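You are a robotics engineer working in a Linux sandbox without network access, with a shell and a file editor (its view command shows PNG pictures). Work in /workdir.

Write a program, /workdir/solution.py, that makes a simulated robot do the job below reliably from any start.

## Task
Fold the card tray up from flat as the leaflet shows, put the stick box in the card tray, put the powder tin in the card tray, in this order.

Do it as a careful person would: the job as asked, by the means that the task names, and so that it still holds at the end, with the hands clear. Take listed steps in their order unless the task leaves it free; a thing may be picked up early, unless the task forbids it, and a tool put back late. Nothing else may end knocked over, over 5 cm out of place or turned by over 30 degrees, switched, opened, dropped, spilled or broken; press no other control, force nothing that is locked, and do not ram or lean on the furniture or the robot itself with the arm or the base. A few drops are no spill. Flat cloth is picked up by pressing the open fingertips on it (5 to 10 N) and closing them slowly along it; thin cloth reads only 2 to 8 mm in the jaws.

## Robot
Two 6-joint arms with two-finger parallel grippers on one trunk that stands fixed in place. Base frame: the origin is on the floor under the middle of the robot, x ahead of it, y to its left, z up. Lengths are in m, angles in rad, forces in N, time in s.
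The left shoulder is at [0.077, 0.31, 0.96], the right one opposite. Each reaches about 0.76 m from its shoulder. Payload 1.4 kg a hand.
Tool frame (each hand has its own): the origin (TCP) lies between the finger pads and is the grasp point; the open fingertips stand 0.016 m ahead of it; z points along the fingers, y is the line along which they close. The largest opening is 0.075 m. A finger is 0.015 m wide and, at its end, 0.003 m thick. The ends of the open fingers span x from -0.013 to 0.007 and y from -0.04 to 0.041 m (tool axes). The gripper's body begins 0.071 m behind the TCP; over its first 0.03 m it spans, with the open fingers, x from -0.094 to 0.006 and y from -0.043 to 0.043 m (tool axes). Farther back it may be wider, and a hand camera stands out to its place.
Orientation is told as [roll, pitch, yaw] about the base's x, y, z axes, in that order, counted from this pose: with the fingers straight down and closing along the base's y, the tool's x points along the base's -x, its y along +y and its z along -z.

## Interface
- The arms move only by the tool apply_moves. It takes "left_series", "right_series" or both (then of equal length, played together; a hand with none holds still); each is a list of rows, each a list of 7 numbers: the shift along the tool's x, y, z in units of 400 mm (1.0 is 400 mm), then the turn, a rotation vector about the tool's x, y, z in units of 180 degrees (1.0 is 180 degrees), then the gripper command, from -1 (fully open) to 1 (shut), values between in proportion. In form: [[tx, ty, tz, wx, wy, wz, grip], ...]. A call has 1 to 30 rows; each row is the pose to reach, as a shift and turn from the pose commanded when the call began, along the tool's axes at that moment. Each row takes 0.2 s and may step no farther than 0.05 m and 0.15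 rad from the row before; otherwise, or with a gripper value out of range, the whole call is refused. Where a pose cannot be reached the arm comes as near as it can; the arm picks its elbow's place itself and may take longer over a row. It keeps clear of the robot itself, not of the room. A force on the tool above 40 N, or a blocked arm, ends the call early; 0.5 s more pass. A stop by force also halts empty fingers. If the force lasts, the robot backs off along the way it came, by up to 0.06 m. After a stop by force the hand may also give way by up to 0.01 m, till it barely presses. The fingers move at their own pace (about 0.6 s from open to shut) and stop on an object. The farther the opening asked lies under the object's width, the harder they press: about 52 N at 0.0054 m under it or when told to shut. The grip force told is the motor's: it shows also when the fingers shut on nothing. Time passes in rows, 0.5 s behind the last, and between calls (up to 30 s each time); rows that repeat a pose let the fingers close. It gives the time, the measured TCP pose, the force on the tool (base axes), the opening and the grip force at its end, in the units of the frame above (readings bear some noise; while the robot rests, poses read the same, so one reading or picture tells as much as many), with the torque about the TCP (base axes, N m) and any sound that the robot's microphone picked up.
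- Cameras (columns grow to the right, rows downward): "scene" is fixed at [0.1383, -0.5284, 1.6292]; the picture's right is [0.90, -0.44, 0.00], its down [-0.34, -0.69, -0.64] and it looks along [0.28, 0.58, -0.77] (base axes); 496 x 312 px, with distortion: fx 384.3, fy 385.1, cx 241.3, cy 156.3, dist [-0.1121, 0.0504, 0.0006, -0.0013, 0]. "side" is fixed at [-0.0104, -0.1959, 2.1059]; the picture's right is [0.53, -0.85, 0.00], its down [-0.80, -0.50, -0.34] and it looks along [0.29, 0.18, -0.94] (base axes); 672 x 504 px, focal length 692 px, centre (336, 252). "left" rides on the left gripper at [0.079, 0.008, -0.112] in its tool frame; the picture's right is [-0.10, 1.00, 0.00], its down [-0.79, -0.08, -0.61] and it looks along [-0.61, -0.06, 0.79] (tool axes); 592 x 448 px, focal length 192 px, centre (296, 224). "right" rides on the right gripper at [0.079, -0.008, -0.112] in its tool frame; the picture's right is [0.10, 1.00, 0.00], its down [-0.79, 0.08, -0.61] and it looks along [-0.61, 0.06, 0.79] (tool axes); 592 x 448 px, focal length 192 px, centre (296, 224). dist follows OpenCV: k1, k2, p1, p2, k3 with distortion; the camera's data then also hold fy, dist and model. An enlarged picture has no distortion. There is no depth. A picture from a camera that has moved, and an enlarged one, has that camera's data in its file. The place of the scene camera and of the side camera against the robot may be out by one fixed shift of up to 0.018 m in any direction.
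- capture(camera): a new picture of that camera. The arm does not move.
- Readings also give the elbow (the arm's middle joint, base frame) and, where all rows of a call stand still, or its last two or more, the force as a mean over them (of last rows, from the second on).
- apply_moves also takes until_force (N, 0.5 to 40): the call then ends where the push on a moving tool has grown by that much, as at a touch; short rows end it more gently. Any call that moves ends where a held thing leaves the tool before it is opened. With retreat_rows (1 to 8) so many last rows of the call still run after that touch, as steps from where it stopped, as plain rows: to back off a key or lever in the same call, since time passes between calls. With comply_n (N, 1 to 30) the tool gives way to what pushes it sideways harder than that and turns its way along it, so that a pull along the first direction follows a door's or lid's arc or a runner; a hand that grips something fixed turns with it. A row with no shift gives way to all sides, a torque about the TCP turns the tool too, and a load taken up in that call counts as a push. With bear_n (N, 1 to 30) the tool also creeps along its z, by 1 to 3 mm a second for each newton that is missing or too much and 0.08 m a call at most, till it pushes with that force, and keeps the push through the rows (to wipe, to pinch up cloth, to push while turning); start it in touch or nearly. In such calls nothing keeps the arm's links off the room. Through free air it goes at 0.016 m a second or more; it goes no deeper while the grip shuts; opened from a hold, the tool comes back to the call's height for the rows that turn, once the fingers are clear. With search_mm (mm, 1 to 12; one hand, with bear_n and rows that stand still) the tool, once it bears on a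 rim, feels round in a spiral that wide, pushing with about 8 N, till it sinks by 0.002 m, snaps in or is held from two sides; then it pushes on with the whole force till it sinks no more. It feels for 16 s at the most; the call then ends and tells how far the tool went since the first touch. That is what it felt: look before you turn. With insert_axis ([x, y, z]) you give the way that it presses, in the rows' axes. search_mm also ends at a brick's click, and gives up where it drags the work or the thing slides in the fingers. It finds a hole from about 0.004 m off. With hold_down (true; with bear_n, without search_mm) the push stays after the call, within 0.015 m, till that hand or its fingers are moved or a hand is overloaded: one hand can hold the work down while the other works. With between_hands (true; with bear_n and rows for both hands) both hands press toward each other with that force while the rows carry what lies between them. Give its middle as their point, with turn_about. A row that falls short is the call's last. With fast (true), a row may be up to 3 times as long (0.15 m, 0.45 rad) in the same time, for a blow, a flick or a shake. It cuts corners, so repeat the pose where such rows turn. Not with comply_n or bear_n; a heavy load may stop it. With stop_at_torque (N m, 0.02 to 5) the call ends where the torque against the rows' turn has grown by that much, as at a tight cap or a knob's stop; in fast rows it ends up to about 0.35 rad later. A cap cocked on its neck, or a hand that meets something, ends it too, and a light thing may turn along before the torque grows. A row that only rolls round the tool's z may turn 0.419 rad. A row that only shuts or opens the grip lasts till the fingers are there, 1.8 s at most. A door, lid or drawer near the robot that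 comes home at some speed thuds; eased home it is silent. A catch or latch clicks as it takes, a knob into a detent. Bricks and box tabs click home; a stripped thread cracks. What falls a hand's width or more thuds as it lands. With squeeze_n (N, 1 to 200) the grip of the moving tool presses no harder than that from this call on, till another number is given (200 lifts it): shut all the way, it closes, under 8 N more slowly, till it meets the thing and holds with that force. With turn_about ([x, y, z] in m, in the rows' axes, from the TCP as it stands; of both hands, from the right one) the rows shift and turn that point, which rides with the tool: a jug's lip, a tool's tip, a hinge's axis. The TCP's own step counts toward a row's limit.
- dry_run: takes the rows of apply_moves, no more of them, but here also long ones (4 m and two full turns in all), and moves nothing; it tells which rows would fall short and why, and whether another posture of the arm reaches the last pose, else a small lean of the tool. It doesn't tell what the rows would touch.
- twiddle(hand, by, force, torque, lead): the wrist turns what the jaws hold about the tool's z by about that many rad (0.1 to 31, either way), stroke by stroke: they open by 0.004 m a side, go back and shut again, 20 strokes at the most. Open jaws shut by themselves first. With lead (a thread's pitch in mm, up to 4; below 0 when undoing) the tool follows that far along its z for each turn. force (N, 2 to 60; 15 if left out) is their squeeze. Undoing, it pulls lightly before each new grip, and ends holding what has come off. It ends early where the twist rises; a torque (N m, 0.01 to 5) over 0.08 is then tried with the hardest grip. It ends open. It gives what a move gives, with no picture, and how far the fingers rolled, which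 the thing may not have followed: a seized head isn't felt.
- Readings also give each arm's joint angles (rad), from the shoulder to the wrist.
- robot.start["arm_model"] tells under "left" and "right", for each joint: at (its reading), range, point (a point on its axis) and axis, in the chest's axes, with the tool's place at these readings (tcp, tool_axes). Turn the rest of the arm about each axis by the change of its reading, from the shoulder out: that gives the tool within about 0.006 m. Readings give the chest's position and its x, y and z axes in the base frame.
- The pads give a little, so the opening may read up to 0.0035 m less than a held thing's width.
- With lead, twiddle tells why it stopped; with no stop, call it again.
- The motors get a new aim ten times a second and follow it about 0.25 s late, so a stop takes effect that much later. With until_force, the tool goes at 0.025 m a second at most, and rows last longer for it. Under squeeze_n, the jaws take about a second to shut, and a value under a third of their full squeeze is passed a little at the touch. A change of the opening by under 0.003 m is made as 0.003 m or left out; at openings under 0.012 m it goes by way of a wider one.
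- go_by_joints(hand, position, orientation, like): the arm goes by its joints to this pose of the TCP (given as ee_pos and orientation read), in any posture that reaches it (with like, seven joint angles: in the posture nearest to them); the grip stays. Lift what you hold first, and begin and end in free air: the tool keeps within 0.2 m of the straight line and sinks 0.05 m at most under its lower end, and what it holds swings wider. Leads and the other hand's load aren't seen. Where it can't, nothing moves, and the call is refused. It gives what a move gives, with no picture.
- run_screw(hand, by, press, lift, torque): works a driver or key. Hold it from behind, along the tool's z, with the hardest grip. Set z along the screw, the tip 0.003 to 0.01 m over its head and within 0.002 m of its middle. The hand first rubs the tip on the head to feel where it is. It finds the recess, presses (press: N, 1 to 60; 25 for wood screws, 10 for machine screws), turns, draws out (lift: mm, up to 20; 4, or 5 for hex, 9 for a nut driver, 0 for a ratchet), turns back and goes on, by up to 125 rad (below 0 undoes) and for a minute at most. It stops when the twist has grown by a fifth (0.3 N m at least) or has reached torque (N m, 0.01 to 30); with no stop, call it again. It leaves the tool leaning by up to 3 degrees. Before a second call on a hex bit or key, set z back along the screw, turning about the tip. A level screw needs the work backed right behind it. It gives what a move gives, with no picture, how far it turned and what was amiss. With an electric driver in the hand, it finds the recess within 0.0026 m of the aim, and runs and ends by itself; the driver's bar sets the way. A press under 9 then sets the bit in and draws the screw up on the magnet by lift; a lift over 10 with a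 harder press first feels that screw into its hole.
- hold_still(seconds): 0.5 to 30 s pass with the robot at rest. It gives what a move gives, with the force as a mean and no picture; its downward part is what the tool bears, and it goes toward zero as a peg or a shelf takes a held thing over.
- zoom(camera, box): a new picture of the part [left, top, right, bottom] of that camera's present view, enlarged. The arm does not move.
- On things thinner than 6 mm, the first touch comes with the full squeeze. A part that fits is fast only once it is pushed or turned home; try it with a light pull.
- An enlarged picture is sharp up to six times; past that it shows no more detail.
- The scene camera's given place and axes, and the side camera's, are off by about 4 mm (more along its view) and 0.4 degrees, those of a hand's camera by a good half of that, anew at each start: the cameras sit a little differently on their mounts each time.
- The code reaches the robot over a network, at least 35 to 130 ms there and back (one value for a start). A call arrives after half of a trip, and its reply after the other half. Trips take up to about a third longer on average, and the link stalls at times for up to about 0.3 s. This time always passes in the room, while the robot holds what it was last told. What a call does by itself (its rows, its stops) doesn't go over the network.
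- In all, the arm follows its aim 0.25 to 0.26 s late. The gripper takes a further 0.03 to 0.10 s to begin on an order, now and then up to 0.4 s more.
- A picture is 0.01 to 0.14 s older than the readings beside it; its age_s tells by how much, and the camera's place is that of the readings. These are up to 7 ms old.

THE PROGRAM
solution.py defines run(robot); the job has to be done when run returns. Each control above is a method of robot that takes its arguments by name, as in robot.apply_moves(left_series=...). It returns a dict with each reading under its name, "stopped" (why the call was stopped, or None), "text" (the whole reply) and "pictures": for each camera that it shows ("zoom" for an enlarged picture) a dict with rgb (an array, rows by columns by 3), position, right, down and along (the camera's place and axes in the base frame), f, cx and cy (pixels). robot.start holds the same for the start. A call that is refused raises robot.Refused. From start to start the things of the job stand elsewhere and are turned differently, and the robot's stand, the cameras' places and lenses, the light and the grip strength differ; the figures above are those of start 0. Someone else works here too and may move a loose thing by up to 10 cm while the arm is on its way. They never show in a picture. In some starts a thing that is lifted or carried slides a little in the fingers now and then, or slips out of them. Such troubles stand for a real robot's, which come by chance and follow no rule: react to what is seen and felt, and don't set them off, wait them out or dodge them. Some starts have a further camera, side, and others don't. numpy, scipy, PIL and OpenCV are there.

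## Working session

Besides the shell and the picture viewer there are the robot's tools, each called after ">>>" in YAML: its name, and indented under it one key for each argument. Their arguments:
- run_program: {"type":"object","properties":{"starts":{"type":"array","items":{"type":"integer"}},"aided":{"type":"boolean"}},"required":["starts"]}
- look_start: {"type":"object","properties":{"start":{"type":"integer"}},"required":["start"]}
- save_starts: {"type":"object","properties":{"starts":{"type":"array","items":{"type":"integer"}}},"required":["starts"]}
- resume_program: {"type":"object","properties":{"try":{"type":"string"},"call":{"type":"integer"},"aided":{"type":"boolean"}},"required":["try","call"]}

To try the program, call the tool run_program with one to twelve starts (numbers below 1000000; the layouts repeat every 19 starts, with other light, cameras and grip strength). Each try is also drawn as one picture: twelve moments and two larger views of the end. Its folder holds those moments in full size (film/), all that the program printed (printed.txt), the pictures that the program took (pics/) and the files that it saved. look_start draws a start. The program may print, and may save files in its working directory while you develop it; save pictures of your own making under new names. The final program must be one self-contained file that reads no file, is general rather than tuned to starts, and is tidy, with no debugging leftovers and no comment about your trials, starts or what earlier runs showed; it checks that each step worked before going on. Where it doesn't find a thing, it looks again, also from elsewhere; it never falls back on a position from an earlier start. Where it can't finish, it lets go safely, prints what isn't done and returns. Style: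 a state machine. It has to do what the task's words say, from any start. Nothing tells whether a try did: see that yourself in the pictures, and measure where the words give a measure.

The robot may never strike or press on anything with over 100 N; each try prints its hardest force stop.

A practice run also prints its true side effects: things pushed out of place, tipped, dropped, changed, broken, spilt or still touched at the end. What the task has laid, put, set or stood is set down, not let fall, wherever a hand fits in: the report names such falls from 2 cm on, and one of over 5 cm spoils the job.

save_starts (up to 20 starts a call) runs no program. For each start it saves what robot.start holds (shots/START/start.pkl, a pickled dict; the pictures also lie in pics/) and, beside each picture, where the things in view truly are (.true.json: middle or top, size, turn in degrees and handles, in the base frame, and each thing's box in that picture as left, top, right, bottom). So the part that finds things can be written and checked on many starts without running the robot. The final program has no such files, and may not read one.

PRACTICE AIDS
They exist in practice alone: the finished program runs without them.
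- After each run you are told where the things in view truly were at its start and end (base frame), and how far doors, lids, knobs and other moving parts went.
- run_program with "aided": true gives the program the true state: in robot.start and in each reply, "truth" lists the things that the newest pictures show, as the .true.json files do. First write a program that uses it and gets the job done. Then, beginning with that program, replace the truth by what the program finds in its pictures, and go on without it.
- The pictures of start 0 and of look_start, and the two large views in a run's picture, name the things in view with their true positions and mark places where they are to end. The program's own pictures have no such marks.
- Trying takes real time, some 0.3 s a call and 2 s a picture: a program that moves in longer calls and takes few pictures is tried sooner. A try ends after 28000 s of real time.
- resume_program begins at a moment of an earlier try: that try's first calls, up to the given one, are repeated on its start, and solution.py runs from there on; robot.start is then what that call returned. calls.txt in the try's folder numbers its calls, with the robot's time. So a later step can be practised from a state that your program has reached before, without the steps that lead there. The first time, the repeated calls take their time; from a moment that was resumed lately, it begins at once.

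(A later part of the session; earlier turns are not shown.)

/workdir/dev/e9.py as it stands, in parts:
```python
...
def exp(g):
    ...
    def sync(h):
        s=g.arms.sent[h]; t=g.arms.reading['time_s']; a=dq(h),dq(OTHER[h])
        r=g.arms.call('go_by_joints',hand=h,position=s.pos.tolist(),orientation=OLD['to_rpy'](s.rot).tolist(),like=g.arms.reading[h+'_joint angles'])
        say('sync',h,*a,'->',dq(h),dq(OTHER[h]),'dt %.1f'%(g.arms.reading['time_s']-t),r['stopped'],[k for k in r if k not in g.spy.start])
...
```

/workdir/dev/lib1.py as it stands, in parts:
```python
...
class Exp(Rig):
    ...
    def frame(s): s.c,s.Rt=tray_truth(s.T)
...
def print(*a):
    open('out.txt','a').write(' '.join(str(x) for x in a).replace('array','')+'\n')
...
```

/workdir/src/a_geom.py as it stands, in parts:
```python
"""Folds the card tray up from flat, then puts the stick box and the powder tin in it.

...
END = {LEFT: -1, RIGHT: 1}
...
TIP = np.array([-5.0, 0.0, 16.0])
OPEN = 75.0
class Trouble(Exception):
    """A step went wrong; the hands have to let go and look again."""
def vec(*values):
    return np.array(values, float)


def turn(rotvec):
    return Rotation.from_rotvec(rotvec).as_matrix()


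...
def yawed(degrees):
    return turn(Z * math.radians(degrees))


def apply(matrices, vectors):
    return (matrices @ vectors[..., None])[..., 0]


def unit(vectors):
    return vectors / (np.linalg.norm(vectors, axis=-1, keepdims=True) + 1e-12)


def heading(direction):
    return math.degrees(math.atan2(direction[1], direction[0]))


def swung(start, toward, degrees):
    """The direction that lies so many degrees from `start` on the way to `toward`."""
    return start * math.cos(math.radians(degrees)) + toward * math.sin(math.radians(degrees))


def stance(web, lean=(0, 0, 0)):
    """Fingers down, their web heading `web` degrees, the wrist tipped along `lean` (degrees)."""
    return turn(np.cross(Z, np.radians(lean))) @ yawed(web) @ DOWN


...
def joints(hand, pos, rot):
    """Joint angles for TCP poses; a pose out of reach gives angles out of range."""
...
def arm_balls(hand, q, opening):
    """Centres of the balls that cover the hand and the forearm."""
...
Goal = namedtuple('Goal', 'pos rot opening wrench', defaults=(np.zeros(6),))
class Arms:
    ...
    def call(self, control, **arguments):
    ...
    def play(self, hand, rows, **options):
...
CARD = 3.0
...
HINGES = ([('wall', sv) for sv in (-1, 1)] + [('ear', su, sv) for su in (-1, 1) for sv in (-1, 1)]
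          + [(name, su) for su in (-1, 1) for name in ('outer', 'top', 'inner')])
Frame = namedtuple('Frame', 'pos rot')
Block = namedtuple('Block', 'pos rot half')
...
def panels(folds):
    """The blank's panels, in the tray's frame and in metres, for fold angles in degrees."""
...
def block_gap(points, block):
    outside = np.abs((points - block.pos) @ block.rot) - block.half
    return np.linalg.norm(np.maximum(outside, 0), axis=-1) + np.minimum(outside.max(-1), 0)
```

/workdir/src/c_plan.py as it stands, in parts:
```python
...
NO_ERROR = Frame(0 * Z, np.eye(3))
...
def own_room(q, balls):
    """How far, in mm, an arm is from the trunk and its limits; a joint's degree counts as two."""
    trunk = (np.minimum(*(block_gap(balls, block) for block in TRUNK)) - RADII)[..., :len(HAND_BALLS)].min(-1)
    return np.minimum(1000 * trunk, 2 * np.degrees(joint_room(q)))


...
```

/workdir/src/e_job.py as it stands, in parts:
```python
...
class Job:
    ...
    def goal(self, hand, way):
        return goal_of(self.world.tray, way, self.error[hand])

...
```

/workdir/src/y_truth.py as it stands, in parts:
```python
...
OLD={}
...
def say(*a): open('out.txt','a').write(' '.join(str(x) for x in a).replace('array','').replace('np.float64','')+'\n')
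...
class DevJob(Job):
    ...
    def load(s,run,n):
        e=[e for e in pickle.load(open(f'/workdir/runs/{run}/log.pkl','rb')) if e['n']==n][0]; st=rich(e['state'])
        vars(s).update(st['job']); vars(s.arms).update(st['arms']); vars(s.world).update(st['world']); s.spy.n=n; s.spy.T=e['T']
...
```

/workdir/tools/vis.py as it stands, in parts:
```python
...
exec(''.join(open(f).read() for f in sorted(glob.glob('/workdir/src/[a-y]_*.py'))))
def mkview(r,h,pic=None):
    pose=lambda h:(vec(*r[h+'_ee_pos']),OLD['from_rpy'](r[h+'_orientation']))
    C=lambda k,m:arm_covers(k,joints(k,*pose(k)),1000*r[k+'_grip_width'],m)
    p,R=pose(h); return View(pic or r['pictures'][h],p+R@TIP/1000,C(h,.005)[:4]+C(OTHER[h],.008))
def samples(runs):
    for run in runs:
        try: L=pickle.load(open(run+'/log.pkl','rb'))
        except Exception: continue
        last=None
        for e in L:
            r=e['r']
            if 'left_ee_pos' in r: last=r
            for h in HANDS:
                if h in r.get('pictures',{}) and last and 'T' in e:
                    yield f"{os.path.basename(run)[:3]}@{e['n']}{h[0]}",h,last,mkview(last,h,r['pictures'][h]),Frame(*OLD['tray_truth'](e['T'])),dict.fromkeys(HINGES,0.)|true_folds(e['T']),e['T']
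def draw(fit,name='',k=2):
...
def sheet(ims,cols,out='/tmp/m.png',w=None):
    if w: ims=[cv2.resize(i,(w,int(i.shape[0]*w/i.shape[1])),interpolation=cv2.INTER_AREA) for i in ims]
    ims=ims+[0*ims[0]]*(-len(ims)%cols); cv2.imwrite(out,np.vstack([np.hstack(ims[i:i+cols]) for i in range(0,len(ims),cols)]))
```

View /tmp/m.png

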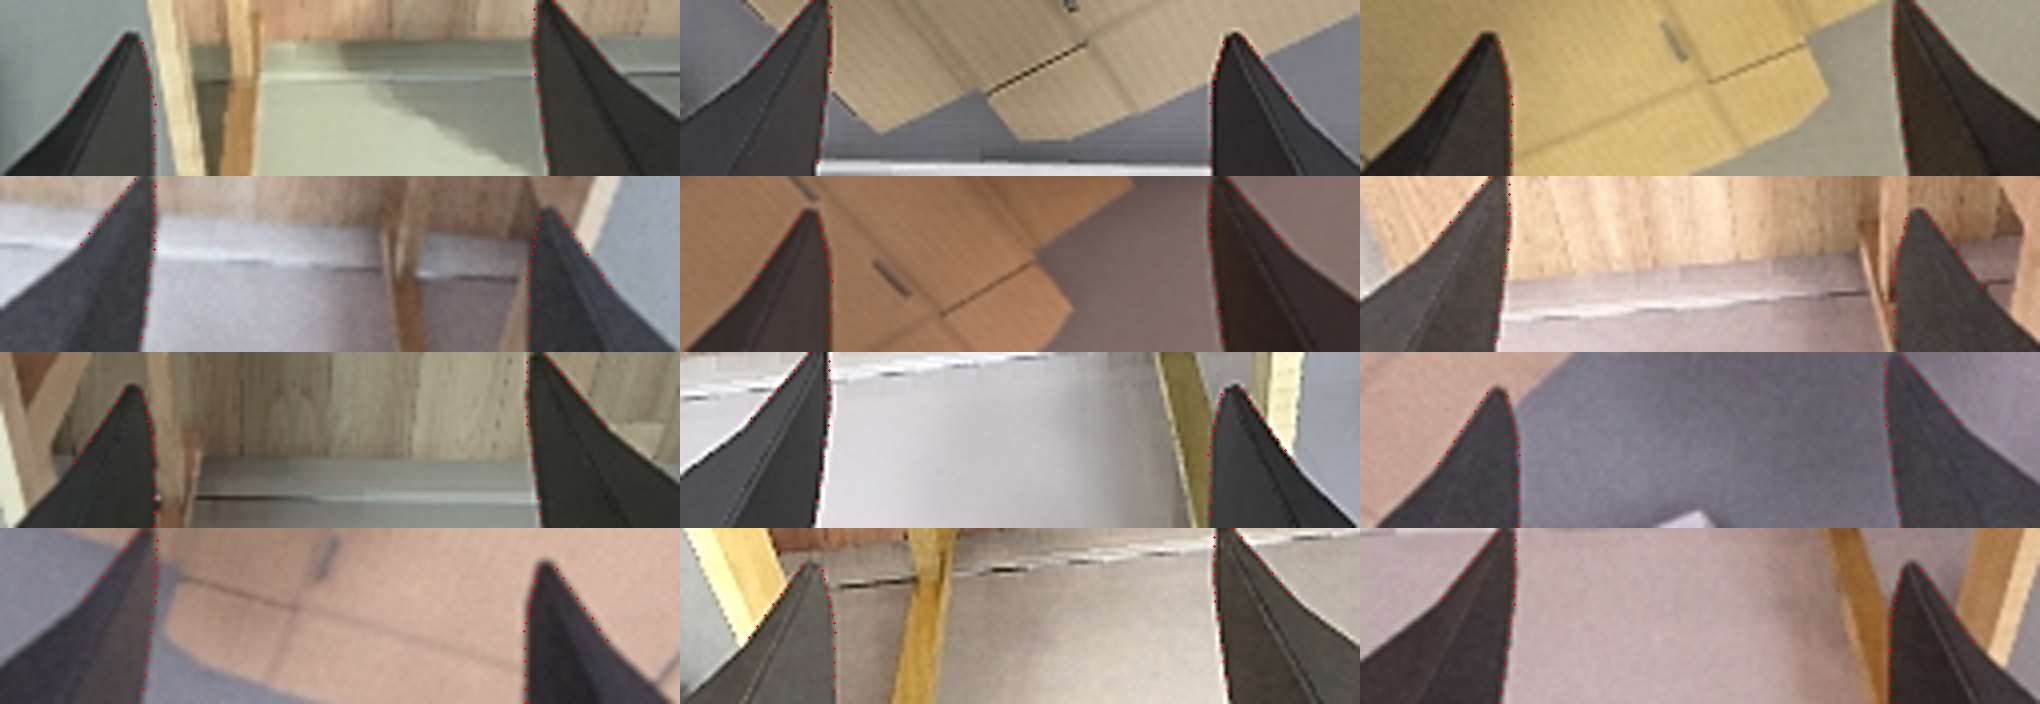

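```bash
cd /workdir
cat > src/d_sight.py <<'E'
# ---------------------------------------------------------------------------------- pictures

def sample(image, pixels):
    """The image's two channels at these pixels; NaN outside it."""
    count = pixels.size // 2
    grid = np.resize(np.clip(pixels, -1e4, 1e4).astype(np.float32), (count // 1024 + 1, 1024, 2))
    found = cv2.remap(image, grid, None, cv2.INTER_LINEAR, borderValue=(np.nan,) * 4)
    return found.reshape(-1, 2)[:count].reshape(pixels.shape)


class View:
    """A picture from a hand's camera, as logarithms of brightness and warmth; NaN where an arm is."""

    def __init__(self, picture, tip, mount=0 * Z, covers=()):
        self.rgb, self.tip = picture['rgb'], tip
        self.focal, self.centre = picture['f'], vec(picture['cx'], picture['cy']) - 0.5
        axes = np.stack([picture[axis] for axis in ('right', 'down', 'along')], 1)
        self.read = Frame(picture['position'] + mount, Rotation.from_matrix(axes).as_matrix())
        red, green, blue = cv2.split(cv2.GaussianBlur(self.rgb.astype(np.float32), (0, 0), 0.6) + 12)
        self.tones = cv2.merge([np.log((red + green + blue) / 3 + 40), np.log((0.7 * red + 0.3 * green) / blue)])
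        mask = np.zeros(red.shape, np.uint8)
        for points in covers:
            points = points[(points - self.read.pos) @ self.read.rot[:, 2] > 0.02]
            if len(points) > 2:
                cv2.fillConvexPoly(mask, cv2.convexHull(self.pixels(self.read, points).astype(np.int32)), 1)
        self.tones[mask > 0] = np.nan

    def camera(self, error, frame=NO_ERROR):
        """Where the camera truly is, in that frame."""
        pos = self.tip + error.pos + error.rot @ (self.read.pos - self.tip)
        return Frame((pos - frame.pos) @ frame.rot, frame.rot.T @ error.rot @ self.read.rot)

    def pixels(self, camera, points):
        local = (points - camera.pos) @ camera.rot
        return local[..., :2] / np.maximum(local[..., 2:], 1e-4) * self.focal + self.centre

    def at(self, camera, points):
        return sample(self.tones, self.pixels(camera, points))


# ---------------------------------------------------------------------------------- finding outlines

# Points on an outline (mm), the way out at each, and a judge of the tones inside less those outside.
Pattern = namedtuple('Pattern', 'points outward judge')


def any_step(difference):
    size = np.hypot(difference[..., 0], difference[..., 1])
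    return size / (size + 0.12)


def step_of(brighter, warmer):
    return lambda difference: np.clip(difference @ (brighter, warmer), -1, 1)


def lines(judge, count, *sides):
    return Pattern(np.vstack([np.linspace(start, end, count) for start, end, _ in sides]),
                   np.repeat([outward for _, _, outward in sides], count, 0), judge)


def round_lid(difference):
    """Likes a rim that is even, as print and table edges are not."""
    return any_step(difference) - any_step(difference - np.roll(difference, 1, -2)) / 2


BOX, TIN = 'stick box', 'powder tin'
SIZES = {BOX: vec(105, 36, 22), TIN: vec(44, 44, 44)}
LEAFLET, LEAFLET_UP = vec(420, 6, 328), swung(Z, V, 35)
AROUND = np.array([swung(U, V, angle) for angle in range(0, 360, 12)])
TOPS = {BOX: lines(step_of(-1, -2), 4, *[((u, sv * 18, 22), (u + 36, sv * 18, 22), sv * V) for u in (-42, 6) for sv in (-1, 1)],
                   *[((su * 52.5, -14, 22), (su * 52.5, 14, 22), su * U) for su in (-1, 1)]),
        TIN: Pattern(22 * AROUND + 44 * Z, AROUND, round_lid)}
OPEN_FINGERS = lines(any_step, 8, *[(vec(*start) * (1, side, 1), vec(*end) * (1, side, 1), V) for side in (-1, 1) for start, end in (
    ((5, 40.5, 14), (5, 44.4, -8)), ((2.8, 37.4, 16), (-12, 38.5, 16)), ((-14, 38.6, 13), (-26, 38.4, -4)))])
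LEAFLET_FOOT = lines(step_of(7, -4), 10, (-200 * U, -10 * U, -V), (10 * U, 200 * U, -V),
                     *[(su * 210 * U + 10 * LEAFLET_UP, su * 210 * U + 120 * LEAFLET_UP, su * U) for su in (-1, 1)])
TABLE_RIM = lines(step_of(0, -5), 40, (-300 * U, 300 * U, V))


def grid(middle, step, *spans):
    return middle + np.stack(np.meshgrid(*(np.arange(-span, span + step / 2, step) for span in spans)), -1).reshape(-1, 3)


def search(sights, pattern, places, yaws, width):
    """For each yaw the score and frame of the place where the pattern fits best; the best of them first."""
    found = []
    for yaw in yaws:
        pairs = (pattern.points + pattern.outward * vec([[-width]], [[width]])) @ yawed(yaw).T / 1000
        marks = np.hstack([pattern.judge(np.subtract(*view.at(camera, pairs[:, None] + places[:, None])))
                           for view, camera in sights])
        scores = np.nansum(marks, 1) / (np.isfinite(marks).sum(1) + len(pattern.points) / 2)
        found.append((scores.max(), Frame(places[scores.argmax()], yawed(yaw))))
    return sorted(found, key=lambda entry: -entry[0])


def find_mount(view, tool):
    """How far, in tool axes, the camera sits from its given place, judged by the open fingers."""
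    shift = 0 * Z
    for step in (0.001, 0.0002):
        shifts = grid(shift, step, *[8 * step] * 3)
        shift = search([(view, view.camera(NO_ERROR, tool))], OPEN_FINGERS, shifts, [0], 0.7)[0][1].pos
    return -shift


def find_thing(sights, name, places):
    """How well the box or the tin was seen, and its block."""
    _, near = search(sights, TOPS[name], places, range(0, 180, 15) if name == BOX else [0], 4)[0]
    yaws = heading(near.rot[:, 0]) + np.arange(-10, 11, 2) if name == BOX else [0]
    score, foot = search(sights, TOPS[name], grid(near.pos, 0.001, 0.008, 0.008, 0), yaws, 2)[0]
    return score, Block(foot.pos + SIZES[name] * Z / 2000, foot.rot, SIZES[name] / 2000)


def find_leaflet(sights, tray):
    """The leaflet leans behind the blank."""
    places = grid(tray.pos + 0.25 * U, 0.012, 0.2, 0.3, 0)
    score, foot = search(sights, LEAFLET_FOOT, places, range(-144, -35, 3), 9)[0]
    return score, Block(foot.pos + foot.rot @ LEAFLET_UP * LEAFLET[2] / 2000,
                        foot.rot @ np.stack([U, np.cross(LEAFLET_UP, U), LEAFLET_UP], 1), LEAFLET / 2000)


def find_rims(sights, tray, leaflet):
    """The table's front and side edges, as frames whose v points off the table."""
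    rims = []
    for yaw in heading(leaflet.rot[:, 0]) + vec(90, 180, 270):
        places = tray.pos + np.outer(np.arange(0.08, 0.7, 0.005), yawed(yaw) @ V)
        score, rim = search(sights, TABLE_RIM, places, yaw + np.arange(-30, 31, 2), 6)[0]
        rims += [(score, rim)]
    return rims


# ---------------------------------------------------------------------------------- following the tray

# Short pieces of the tray's edges. Each is a band between two `rims`, which are one line at a crease.
Edges = namedtuple('Edges', 'rims along outward panel fluted')
Match = namedtuple('Match', 'seen rims pixels normal offsets strength worth')
PIECE = 0.009
NAMES = list(panels(dict.fromkeys(HINGES, 0)))
CUT_SIDES = {'wall': (1,), 'ear': (1, 2, 3, 4, 5), 'outer': (0, 2), 'inner': (0, 1, 2)}


def tray_edges(folds):
    rows = []

    def add(start, end, across, outward, tabs=False, fluted=False):
        count = round(math.dist(start, end) / PIECE)
        middles = start + np.outer((np.arange(count) + 0.5) / count, end - start)
        middles += tabs * 0.0032 * np.outer(abs(abs(middles[:, 1]) - 0.035) < 0.013, outward)
        rows.append(np.hstack([middles + across, middles - across,
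                               np.tile([*(end - start) / count, *outward, NAMES.index(name), fluted], (count, 1))]))

    for name, (corners, axes) in panels(folds).items():
        ahead, hinge, normal = axes.T
        for side in CUT_SIDES.get(name[0], ()):
            start, end = corners[side], corners[(side + 1) % len(corners)]
            step, tabs = unit(end - start) @ axes, (name[0], side) == ('inner', 1)
            add(start, end, normal * CARD / 2000, hinge * step[0] - ahead * step[1], tabs, side < 3 and not tabs)
        if name in folds:
            half = min(folds[name], 120) / 2
            for depth in (1 / math.cos(math.radians(half)), -1):
                shift = swung(normal, ahead, half) * depth * CARD / 2000
                add(corners[0] + shift, corners[1 if name[0] == 'ear' else 3] + shift, 0 * Z, 0 * Z)
        else:
            for su, sv in itertools.product((-1, 1), repeat=2):
                add(vec(su * 102.3, sv * 21.3, CARD) / 1000, vec(su * 102.3, sv * 49.2, CARD) / 1000, 0.0023 * U, Z)
    rows = np.vstack(rows)
    return Edges(rows[:, :6].reshape(-1, 2, 3), rows[:, 6:9], rows[:, 9:12], rows[:, 12].astype(int), rows[:, 13] > 0)


def behind_card(points, eye, sheets, reach):
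    """Which rays from the eye meet one of the sheets before `reach` times the way to the points."""
    hidden, rays = np.zeros(len(points), bool), points - eye
    for corners, axes in sheets:
        share = (corners[0] - eye) @ axes[:, 2] / (rays @ axes[:, 2] + 1e-12)
        hits, outline = (eye + rays * share[:, None]) @ axes[:, :2], corners @ axes[:, :2]
        outward = (np.roll(outline, -1, 0) - outline) @ [[0, 1], [-1, 0]]
        hidden |= (share > 0) & (share < reach) & (hits @ outward.T < (outline * outward).sum(1)).all(1)
    return hidden


def edges_from(eye, folds):
    """The tray's edges from there: the rims that show, a way across, which are in sight and which are outline."""
    edges, sheets = tray_edges(folds), panels(folds).values()
    rays = edges.rims.mean(1) - eye
    nearer = np.linalg.norm(edges.rims - eye, axis=2).argmin(1)
    rims = np.stack([nearer, np.where((edges.outward * rays).sum(1) < 0, 1 - nearer, nearer)], 1)
    edges = edges._replace(rims=np.take_along_axis(edges.rims, rims[..., None], 1))
    points, across = edges.rims.mean(1) - 0.001 * unit(rays), unit(np.cross(edges.along, rays))
    bent = np.array([folds.get(name, 0) > 25 for name in NAMES])[edges.panel]
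    shown = (edges.outward.any(1) | bent) & ~behind_card(points, eye, sheets, 1)
    before, beyond = (behind_card(points + way * across, eye, sheets, 9) for way in (-0.005, 0.005))
    return edges, rims, across * np.where(beyond, -1, 1)[:, None], shown, before != beyond


def match_edges(view, camera, folds, reach):
    """For each piece in sight, how much the picture looks like it at offsets of up to `reach` pixels."""
    edges, rims, across, shown, outline = edges_from(camera.pos, folds)
    seen = np.flatnonzero(shown & np.isfinite(view.at(camera, edges.rims.mean(1))[:, 0]))
    ends, along = edges.rims[seen], edges.along[seen]
    line = view.pixels(camera, ends.mean(1)[:, None] + along[:, None] * np.linspace(-0.4, 0.4, 5)[:, None])
    pixels, normal = line[:, 2], unit((across[seen] @ camera.rot)[:, :2])
    half = np.minimum(abs(((view.pixels(camera, ends[:, 0]) - pixels) * normal).sum(1)), 5)
    offsets = np.arange(-reach - 9, reach + 9.1, 0.5)
    patch = sample(view.tones, line[:, :, None] + offsets[:, None] * normal[:, None, None])
    profile, flutes = patch.mean(1), patch[:, :, 18:-18, 0].var(1)
    if not len(seen):
        raise Trouble('the tray is out of sight')

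    def at(shift):
        columns = np.arange(18, len(offsets) - 18) + 2 * shift[:, None]
        return sample(profile, np.stack(np.broadcast_arrays(columns, np.arange(len(seen))[:, None]), -1))

    strength = sum(any_step((at(rim + 0.8) - at(rim - 0.8)) * (1, 1.5)) for rim in (-half, half)) / 2
    cooler = (at(-half - 2.5) - at(half + 2.5))[..., 1] / 0.25
    strength *= np.where(outline[seen, None], np.clip(0.4 + cooler, 0.1, 1), np.clip(1.6 - abs(cooler), 0.3, 1))
    strength = np.maximum(strength, ((half > 1.5) & edges.fluted[seen])[:, None] * flutes / (flutes + 0.02))
    # Pieces that fall on one another in the picture share their say.
    apart, run = pixels - pixels[:, None], (line[:, 4] - line[:, 0]) / 0.8
    overlap = (np.maximum(1 - abs(apply(apart, run)) / (run ** 2).sum(1)[:, None], 0)
               * np.exp(-(apply(apart, normal) / (2.5 + half + half[:, None])) ** 2) * (normal @ normal.T) ** 4)
    worth = np.minimum(np.linalg.norm(run, axis=1) / 8, 1.5) / overlap.sum(1)
    return Match(seen, rims[seen], pixels, normal, offsets[18:-18], np.minimum(np.nan_to_num(strength), 0.6), worth)


class Fit:
    """Fits the hand's error (6), the tray's place (4) and its folds to a view, each within its spread."""

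    def __init__(self, view, error, tray, folds, spread):
        self.view, self.error, self.tray, self.folds, self.spread = view, error, tray, folds, spread
        self.change = np.zeros(len(spread))

    def state(self, more=0):
        change = self.change + more
        return (Frame(self.error.pos + change[:3] / 1000, turn(np.radians(change[3:6])) @ self.error.rot),
                Frame(self.tray.pos + change[6:9] / 1000, yawed(change[9]) @ self.tray.rot),
                {hinge: self.folds[hinge] + step for hinge, step in zip(HINGES, change[10:])})

    def match(self, reach, angles=()):
        error, tray, folds = self.state()
        return match_edges(self.view, self.view.camera(error, tray), folds | dict(angles), reach)

    def rate(self, reach, angles=()):
        match = self.match(reach, angles)
        return (match.strength.max(1) - 0.27) @ match.worth

    def slopes(self, match):
        """Pixels that each piece moves sideways for a unit of each unknown."""
        columns, rims = [], tray_edges(self.state()[2]).rims
        for index, nudge in enumerate(np.eye(len(self.change)) / 100):
            error, tray, folds = self.state(nudge)
            moved = tray_edges(folds).rims if index >= 10 else rims
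            pixels = self.view.pixels(self.view.camera(error, tray), moved[match.seen[:, None], match.rims].mean(1))
            columns.append(100 * ((pixels - match.pixels) * match.normal).sum(1))
        return np.stack(columns, 1)

    def refine(self, reaches=(28, 12, 5)):
        """Each round starts from several guesses, draws each to the nearest edges and keeps the best."""
        for reach in reaches:
            match = self.match(reach)
            slopes, prior = self.slopes(match), np.diag(self.spread ** -2)
            peaks = match.strength * (match.strength >= cv2.dilate(match.strength, np.ones((1, 7))))
            order = np.argsort(-peaks)[:, :reach // 3 + 2]
            offsets, peaks = match.offsets[order], np.take_along_axis(peaks, order, 1)
            steps = np.random.default_rng(0).normal(size=(2 * reach, len(prior))) * self.spread * reach / 28
            steps[0] = 0
            for blur in np.geomspace(reach / 3, max(reach / 12, 0.8), 12):
                weights = peaks ** 4 * np.exp(-((offsets - (steps @ slopes.T)[..., None]) / blur) ** 2 / 2)
                weights *= match.worth[:, None] / (weights.sum(2, keepdims=True) + 0.015)
                information = slopes.T * weights.sum(2)[:, None] @ slopes / (2 + blur ** 2) + prior
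                pull = (weights * offsets).sum(2) @ slopes / (2 + blur ** 2) - self.change @ prior
                steps = np.linalg.solve(information, pull[..., None])[..., 0]
            best = np.argmax(weights.sum((1, 2)) - ((self.change + steps) ** 2 @ prior).sum(1) / 4)
            self.change = self.change + steps[best]
        match = self.match(1)
        self.doubt = np.sqrt(np.linalg.inv(information[best]).diagonal())
        self.found, self.panel = match.strength.max(1) > 0.33, tray_edges(self.folds).panel[match.seen]
        self.score = self.rate(1)
        return self

    def scan(self, hinges, trials):
        """Tries other angles for these hinges, and keeps the best if it is clearly better."""
        trials = [dict(zip(hinges, np.ravel(angles))) for angles in trials]
        best, bar = self, self.score + 0.5
        scores = vec(*(self.rate(4, angles) for angles in trials)) - self.rate(4)
        for index in np.argsort(-scores)[:min(3, sum(scores > 0))]:
            rival = Fit(self.view, self.error, self.tray, self.folds | trials[index], self.spread.copy())
            columns = [10 + HINGES.index(hinge) for hinge in hinges]
            rival.change += self.change
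            rival.change[columns], rival.spread[columns] = 0, 8
            if rival.refine((10, 5)).score > bar:
                best, bar = rival, rival.score
        return best

    def lost(self, *names):
        """Whether these panels are in sight but not where they are thought to be."""
        found = self.found[np.isin(self.panel, [NAMES.index(name) for name in names])]
        return len(found) > 5 and found.mean() < 0.55


def likely_places(view, error, tray, folds, span, turns):
    """Places round the tray's last one where its outline parts warm card from cool table."""
    edges, _, across, shown, outline = edges_from(view.camera(error, tray).pos, folds)
    pieces = np.flatnonzero(shown & outline)[::2]
    pattern = Pattern(1000 * edges.rims[pieces].mean(1), across[pieces], step_of(0, 5))
    yaws = heading(tray.rot[:, 0]) + np.arange(-turns, turns + 1, 4)
    return [place for _, place in search([(view, view.camera(error))], pattern, grid(tray.pos, 0.01, span, span, 0), yaws, 8)[:3]]


E
python3 - <<'E'
s=open('/workdir/src/d_sight.py').read()
s=s.replace("np.minimum(np.nan_to_num(strength), 0.6), worth)","np.nan_to_num(strength), worth)")
s=s.replace("(match.strength.max(1) - 0.27)","(np.minimum(match.strength.max(1), 0.6) - 0.27)")
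s=s.replace("np.take_along_axis(peaks, order, 1)\n","np.minimum(np.take_along_axis(peaks, order, 1), 0.6)\n")
open('/workdir/src/d_sight.py','w').write(s)
E
cat > dev/e10.py <<'E'
STATE=None; START=16
def exp(g):
    A=g.arms
    for pos,lean,op in (((.27,.17,1.0),0,OPEN),((.30,.17,1.07),25,0)):
        for h in HANDS: A.play(h,A.line(A.goal[h],Goal(vec(*pos)*vec(1,-END[h],1),stance(0,-lean*U),op),30))
        for h in HANDS: A.call('capture',camera=h)
E
cat > /tmp/t6.py <<'E'
exec(open('/workdir/tools/vis.py').read())
for pos,lean in (((.27,.17,1.0),0),((.30,.17,1.07),25),((.29,.17,1.05),15),((.28,.2,1.04),10),((.3,.1,1.04),10)):
    q=joints('left',vec(*pos),stance(0,-lean*U)); print(pos,lean,own_room(q,arm_balls('left',q,0)),np.degrees(q))
E
python3 /tmp/t6.py; cat tools/fake2.py
```

```text
(0.27, 0.17, 1.0) 0 16.776027444456858 [-27.0582   3.044   97.3377  79.6183   0.      27.0582]
(0.3, 0.17, 1.07) 25 24.77500838611187 [-31.8362  -8.0399  92.0559  74.3726  12.8811  29.3677]
(0.29, 0.17, 1.05) 15 18.09041058866247 [-29.5263  -3.2265  91.1413  78.9611   7.3282  28.6822]
(0.28, 0.2, 1.04) 10 14.615202267913556 [-23.0805  -4.6209  94.7083  80.6987   3.9034  22.7658]
(0.3, 0.1, 1.04) 10 10.016350464786498 [-38.1438  10.9446  78.1622  82.9981   6.1569  37.7185]
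import os,sys,json,glob,time
os.makedirs('/tmp/fake',exist_ok=True); os.chdir('/tmp/fake'); open('out.txt','w')
exec(open('/workdir/solution.py').read())
class Fake:
    class Refused(Exception): pass
    def __init__(s):
        s.start=pickle.load(open(f'/workdir/shots/{START}/start.pkl','rb'))
        s.start['truth']=[t for f in glob.glob(f'/workdir/shots/{START}/pics/*.true.json') for t in json.load(open(f))['things']]; s.rows=0
    def apply_moves(s,**k):
        r=dict(s.start,stopped=None,truth=[]); G=s.job.arms.goal
        for h in HANDS:
            r[h+'_ee_pos']=G[h].pos; r[h+'_orientation']=OLD['to_rpy'](G[h].rot); r[h+'_grip_width']=G[h].opening/1000
            if h+'_series' in k:
                a=np.vstack([np.zeros(7),k[h+'_series']]); s.rows+=len(a)-1; Q=Rotation.from_rotvec(a[:,3:6]*math.pi)
                if np.linalg.norm(np.diff(a[:,:3],axis=0),axis=1).max()*.4>.05 or (Q[:-1].inv()*Q[1:]).magnitude().max()>.15: print('STEP TOO LONG',s.job.spy.n+1)
        return r
    def __getattr__(s,n): return lambda **k: dict(stopped=None)
f=Fake(); t=time.time(); run(f); print('calls',f.job.spy.n,'rows',f.rows,'%.1f s'%(time.time()-t)); os.system('grep -E "PLAN|TROUBLE" out.txt')
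```

>>> save_starts:
  starts: [19,20,21,22,23,24,25,26,27,28,29,30,31,32,33,34,35,36,37]

```text
shots/19: start.pkl, pics/000_scene.true.json, pics/000_right.true.json, pics/000_left.true.json, pics/000_side.true.json
shots/20: start.pkl, pics/000_scene.true.json, pics/000_right.true.json, pics/000_left.true.json, pics/000_side.true.json
shots/21: start.pkl, pics/000_scene.true.json, pics/000_right.true.json, pics/000_left.true.json, pics/000_side.true.json
shots/22: start.pkl, pics/000_scene.true.json, pics/000_right.true.json, pics/000_left.true.json, pics/000_side.true.json
shots/23: start.pkl, pics/000_scene.true.json, pics/000_right.true.json, pics/000_left.true.json, pics/000_side.true.json
shots/24: start.pkl, pics/000_scene.true.json, pics/000_right.true.json, pics/000_left.true.json, pics/000_side.true.json
shots/25: start.pkl, pics/000_scene.true.json, pics/000_right.true.json, pics/000_left.true.json, pics/000_side.true.json
shots/26: start.pkl, pics/000_scene.true.json, pics/000_right.true.json, pics/000_left.true.json, pics/000_side.true.json
shots/27: start.pkl, pics/000_scene.true.json, pics/000_right.true.json, pics/000_left.true.json, pics/000_side.true.json
shots/28: start.pkl, pics/000_scene.true.json, pics/000_right.true.json, pics/000_left.true.json, pics/000_side.true.json
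shots/29: start.pkl, pics/000_scene.true.json, pics/000_right.true.json, pics/000_left.true.json, pics/000_side.true.json
shots/30: start.pkl, pics/000_scene.true.json, pics/000_right.true.json, pics/000_left.true.json, pics/000_side.true.json
shots/31: start.pkl, pics/000_scene.true.json, pics/000_right.true.json, pics/000_left.true.json, pics/000_side.true.json
shots/32: start.pkl, pics/000_scene.true.json, pics/000_right.true.json, pics/000_left.true.json, pics/000_side.true.json
shots/33: start.pkl, pics/000_scene.true.json, pics/000_right.true.json, pics/000_left.true.json, pics/000_side.true.json
shots/34: start.pkl, pics/000_scene.true.json, pics/000_right.true.json, pics/000_left.true.json, pics/000_side.true.json
shots/35: start.pkl, pics/000_scene.true.json, pics/000_right.true.json, pics/000_left.true.json, pics/000_side.true.json
shots/36: start.pkl, pics/000_scene.true.json, pics/000_right.true.json, pics/000_left.true.json, pics/000_side.true.json
shots/37: start.pkl, pics/000_scene.true.json, pics/000_right.true.json, pics/000_left.true.json, pics/000_side.true.json
```

```bash
cd /workdir && python3 - <<'E'
s=open('tools/vis.py').read()
s=s.replace("def mkview(r,h,pic=None):","def mkview(r,h,pic=None,mount=0*Z):").replace("p+R@TIP/1000,C(h","p+R@TIP/1000,R@mount,C(h")
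s+='''def shot(s):
    r=pickle.load(open(f'/workdir/shots/{s}/start.pkl','rb'))
    return r,{t['name']:t for f in glob.glob(f'/workdir/shots/{s}/pics/*.true.json') for t in json.load(open(f))['things']}
def topdown(sights,z,k=400):
    P=np.stack(np.meshgrid(1-np.arange(.9*k)/k,.65-np.arange(1.3*k)/k,[z],indexing='ij'),-1)[:,:,0]; acc=0; n=1e-6
    for v,c in sights:
        px=v.pixels(c,P).astype(np.float32); m=np.isfinite(v.at(c,P)[...,:1]); acc=acc+cv2.remap(v.rgb[...,::-1],px,None,cv2.INTER_LINEAR)*1.*m; n=n+m
    return (acc/n).astype(np.uint8).copy(),lambda p:(int((.65-p[1])*k),int((1-p[0])*k))
'''
open('tools/vis.py','w').write(s)
E
cat > tools/surv.py <<'E'
exec(open('/workdir/tools/vis.py').read())
from multiprocessing import Pool
cv2.setNumThreads(1)
def one(s):
    r,T=shot(s); t=time.time(); folds=dict.fromkeys(HINGES,0.); fits=[]; true=Frame(*OLD['tray_truth'](T))
    for h in HANDS:
        v=mkview(r,h); 
        try: fits.append(max((Fit(v,NO_ERROR,p,folds,vec(5,5,5,2.5,2.5,2.5,30,30,8,8,*[.1]*12)).refine() for p in likely_places(v,NO_ERROR,Frame(vec(.46,0,.742),yawed(-90)),folds,.26,48)),key=lambda f:f.score))
        except Trouble: pass
    best=max(fits,key=lambda f:f.score); tray=best.state()[1]
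    fits=[Fit(f.view,NO_ERROR,tray,folds,vec(7,7,7,3,3,3,.1,.1,.1,.1,*[.1]*12)).refine() for f in fits]
    sights=[(f.view,f.view.camera(f.state()[0])) for f in fits]
    o=f'{s} tray {((tray.pos-true.pos)*1000).round()} '+' '.join(f'{f.score:.0f}/{f.found.mean():.2f}' for f in fits)
    sc,leaf=find_leaflet(sights,tray); o+=f' leaf {sc:.2f} {((leaf.pos-T["leaflet"]["centre"])*1000).round()} {(heading(leaf.rot[:,0])-T["leaflet"]["yaw"]+90)%180-90:.0f}'
    rims=find_rims(sights,tray,leaf); o+=' rims '+' '.join('%.1f'%x[0] for x in rims)
    im,px=topdown(sights,tray.pos[2],300)
    for sc,f in rims: cv2.line(im,px(f.pos+f.rot@U*.3),px(f.pos-f.rot@U*.3),(0,0,255),1)
    foot=leaf.pos-leaf.rot[:,2]*leaf.half[2]; cv2.line(im,px(foot+leaf.rot@U*.21),px(foot-leaf.rot@U*.21),(255,0,0),1)
    P=grid(vec(.5,0,tray.pos[2]),.006,.35,.6,0); L=(P-tray.pos)@tray.rot
    P=P[((abs(L[:,0])>.2)|(abs(L[:,1])>.11))&(block_gap(P+.05*Z,leaf._replace(half=leaf.half+vec(0,.3,0),pos=leaf.pos+leaf.rot[:,1]*.3))>0)]
    for n in SIZES:
        sc,b=find_thing(sights,n,P[::3] if n==BOX else P); o+=f' {n[:3]} {sc:.2f} {((b.pos-tray.pos+true.pos-T[n]["centre"])*1000).round()[:2]}' if n in T else ''
        cv2.circle(im,px(b.pos),6,(0,255,0),1)
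    cv2.putText(im,str(s),(5,20),0,.6,(255,0,0),2)
    return o.replace('. ',' ').replace('.]',']')+' %.0fs'%(time.time()-t),im
R=Pool(2).map(one,eval(sys.argv[1]))
import re
for o,_ in R: print(re.sub(' +',' ',o))
sheet([x[1] for x in R[:20]],5)
E
OMP_NUM_THREADS=1 python3 tools/surv.py "range(19)"
```

```text
multiprocessing.pool.RemoteTraceback: 
"""
Traceback (most recent call last):
  File "/workdir/tools/surv.py", line 14, in one
    sc,leaf=find_leaflet(sights,tray); o+=f' leaf {sc:.2f} {((leaf.pos-T["leaflet"]["centre"])*1000).round()} {(heading(leaf.rot[:,0])-T["leaflet"]["yaw"]+90)%180-90:.0f}'
                                                                       ~^^^^^^^^^^^
KeyError: 'leaflet'
"""

The above exception was the direct cause of the following exception:

Traceback (most recent call last):
  File "/workdir/tools/surv.py", line 26, in <module>
    R=Pool(2).map(one,eval(sys.argv[1]))
KeyError: 'leaflet'
```

View /tmp/m.png

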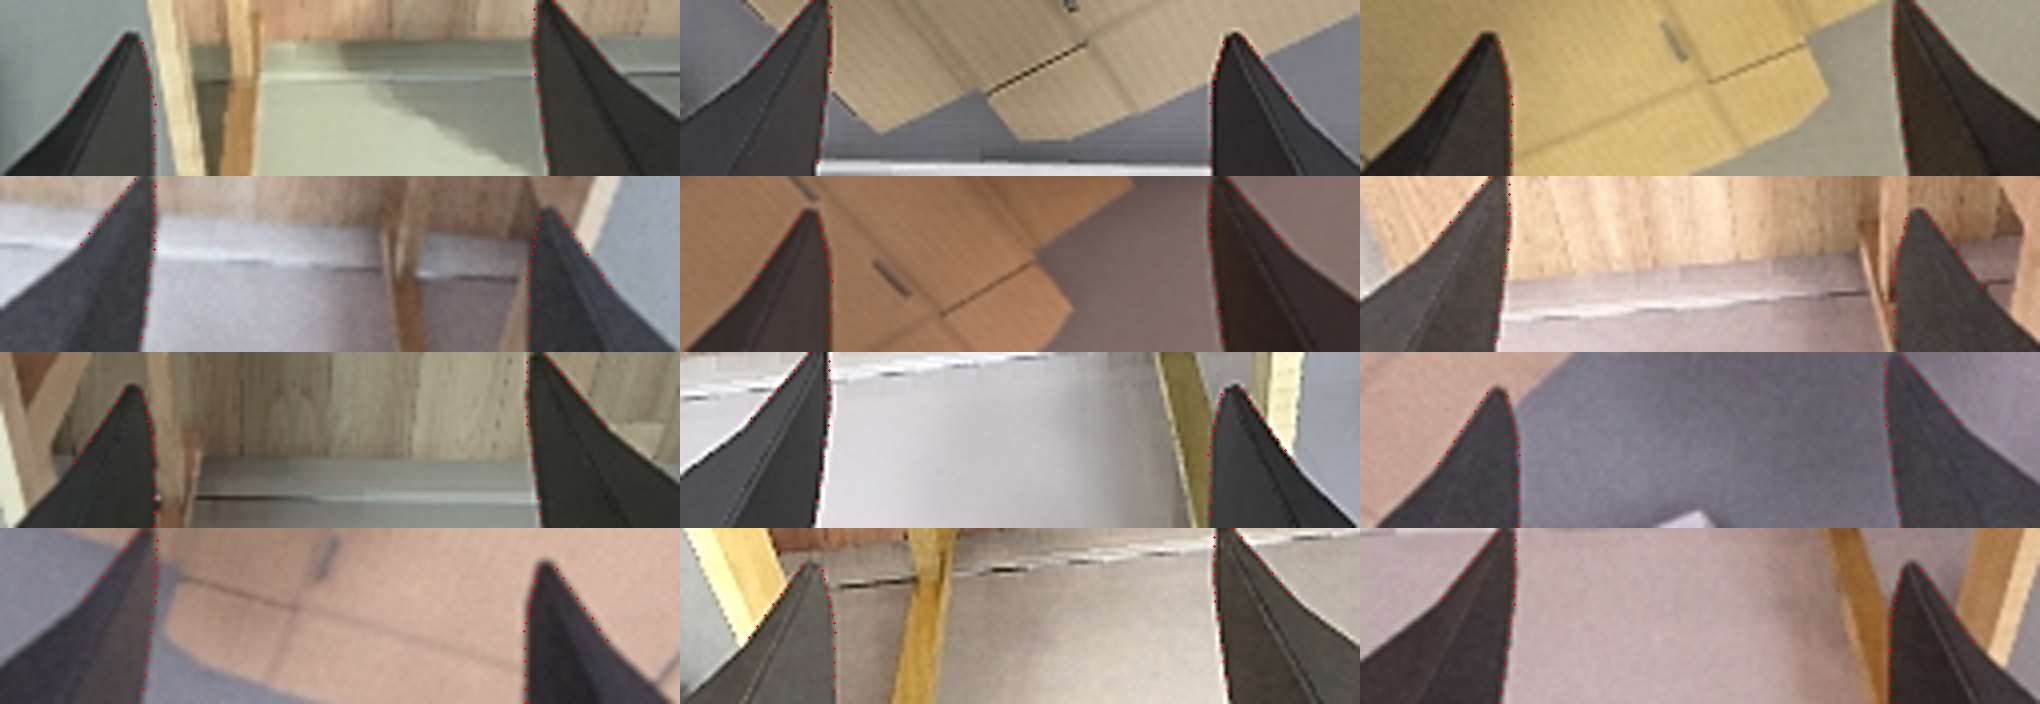

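```bash
cd /workdir && sed -i "s|%180-90:.0f}'\$|%180-90:.0f}' if 'leaflet' in T else f' leaf {sc:.2f}'|" tools/surv.py && OMP_NUM_THREADS=1 python3 tools/surv.py "range(19)" 2>&1 | tail -22
```

```text
0 tray [-18 -7 5] 16/0.87 12/0.66 leaf 0.59 rims 0.3 0.4 0.4 sti 0.21 [-266 -568] pow 0.27 [-105 565] 4s
1 tray [-1 -4 -4] 15/0.91 33/0.94 leaf 0.66 [ 4 -20 -2] -2 rims 0.6 0.0 0.4 sti 0.48 [-12 -28] pow 0.25 [-26 587] 4s
2 tray [7 2 3] 20/0.92 31/0.95 leaf 0.60 [ 9 -25 4] -4 rims 0.3 0.5 0.3 sti 0.23 [ 3 -17] pow 0.23 [-193 783] 4s
3 tray [ 2 -4 3] 22/0.96 15/0.82 leaf 0.54 [-0 4 4] 1 rims 0.3 0.7 0.4 sti 0.39 [-18 -7] pow 0.29 [-214 526] 4s
4 tray [ 2 3 -7] 16/0.86 14/0.72 leaf 0.47 rims 0.3 0.6 0.3 sti 0.28 [-13 -14] pow 0.27 [-221 560] 4s
5 tray [-2 -1 4] 38/0.97 21/0.92 leaf 0.58 [ 4 16 5] 3 rims 0.5 0.6 0.5 sti 0.46 [7 0] pow 0.25 [-139 597] 4s
6 tray [-2 -6 3] 22/0.98 14/0.66 leaf 0.57 rims 0.4 0.7 0.3 sti 0.35 [ 4 10] pow 0.25 [-365 523] 4s
7 tray [-41 8 1] -9/0.21 13/0.86 leaf 0.41 rims 0.5 0.2 0.2 sti 0.37 [59 72] pow 0.26 [ 4 677] 4s
8 tray [ 4 -10 -3] 13/0.93 17/0.95 leaf 0.50 rims 0.2 0.7 0.3 sti 0.43 [-16 -28] pow 0.27 [-51 550] 4s
9 tray [-2 -2 -3] 19/0.92 15/0.77 leaf 0.51 rims 0.2 0.6 0.4 sti 0.23 [-33 -36] pow 0.23 [127 500] 4s
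10 tray [ 8 -5 0] 26/0.87 14/0.89 leaf 0.60 [15 -2 2] -2 rims 0.6 0.3 0.5 sti 0.27 [-280 -463] pow 0.33 [8 4] 4s
11 tray [ 9 -23 8] 6/0.65 10/0.67 leaf 0.45 rims 0.5 0.7 0.2 sti 0.27 [-273 -571] pow 0.24 [ 1 -6] 4s
12 tray [ 8 -3 -3] 21/0.85 18/0.96 leaf 0.62 rims 0.3 0.4 0.4 sti 0.33 [-30 -18] pow 0.25 [7 6] 4s
13 tray [-4 -8 4] 27/0.96 21/0.86 leaf 0.52 rims 0.4 0.8 0.6 sti 0.32 [26 4] pow 0.39 [-5 0] 4s
14 tray [ 17 -15 4] 15/0.75 15/0.85 leaf 0.49 rims 0.2 0.7 0.5 sti 0.37 [-16 -35] pow 0.22 [ 76 556] 4s
15 tray [-35 -7 3] 17/0.90 14/0.74 leaf 0.50 rims 0.6 0.7 0.3 sti 0.25 [ -8 -23] pow 0.20 [ 48 556] 4s
16 tray [-2 3 -2] 37/0.98 17/0.95 leaf 0.60 [ 5 15 1] 2 rims 0.5 0.2 0.6 sti 0.33 [-8 4] pow 0.37 [-0 -0] 4s
17 tray [ 3 -0 -1] 28/0.98 42/0.97 leaf 0.63 rims 0.5 0.5 0.6 sti 0.34 [ -7 -20] pow 0.41 [-0 2] 4s
18 tray [-19 15 4] 14/0.86 17/0.80 leaf 0.54 rims 0.3 0.6 0.4 sti 0.16 [ -45 -685] pow 0.24 [-52 597] 4s
```

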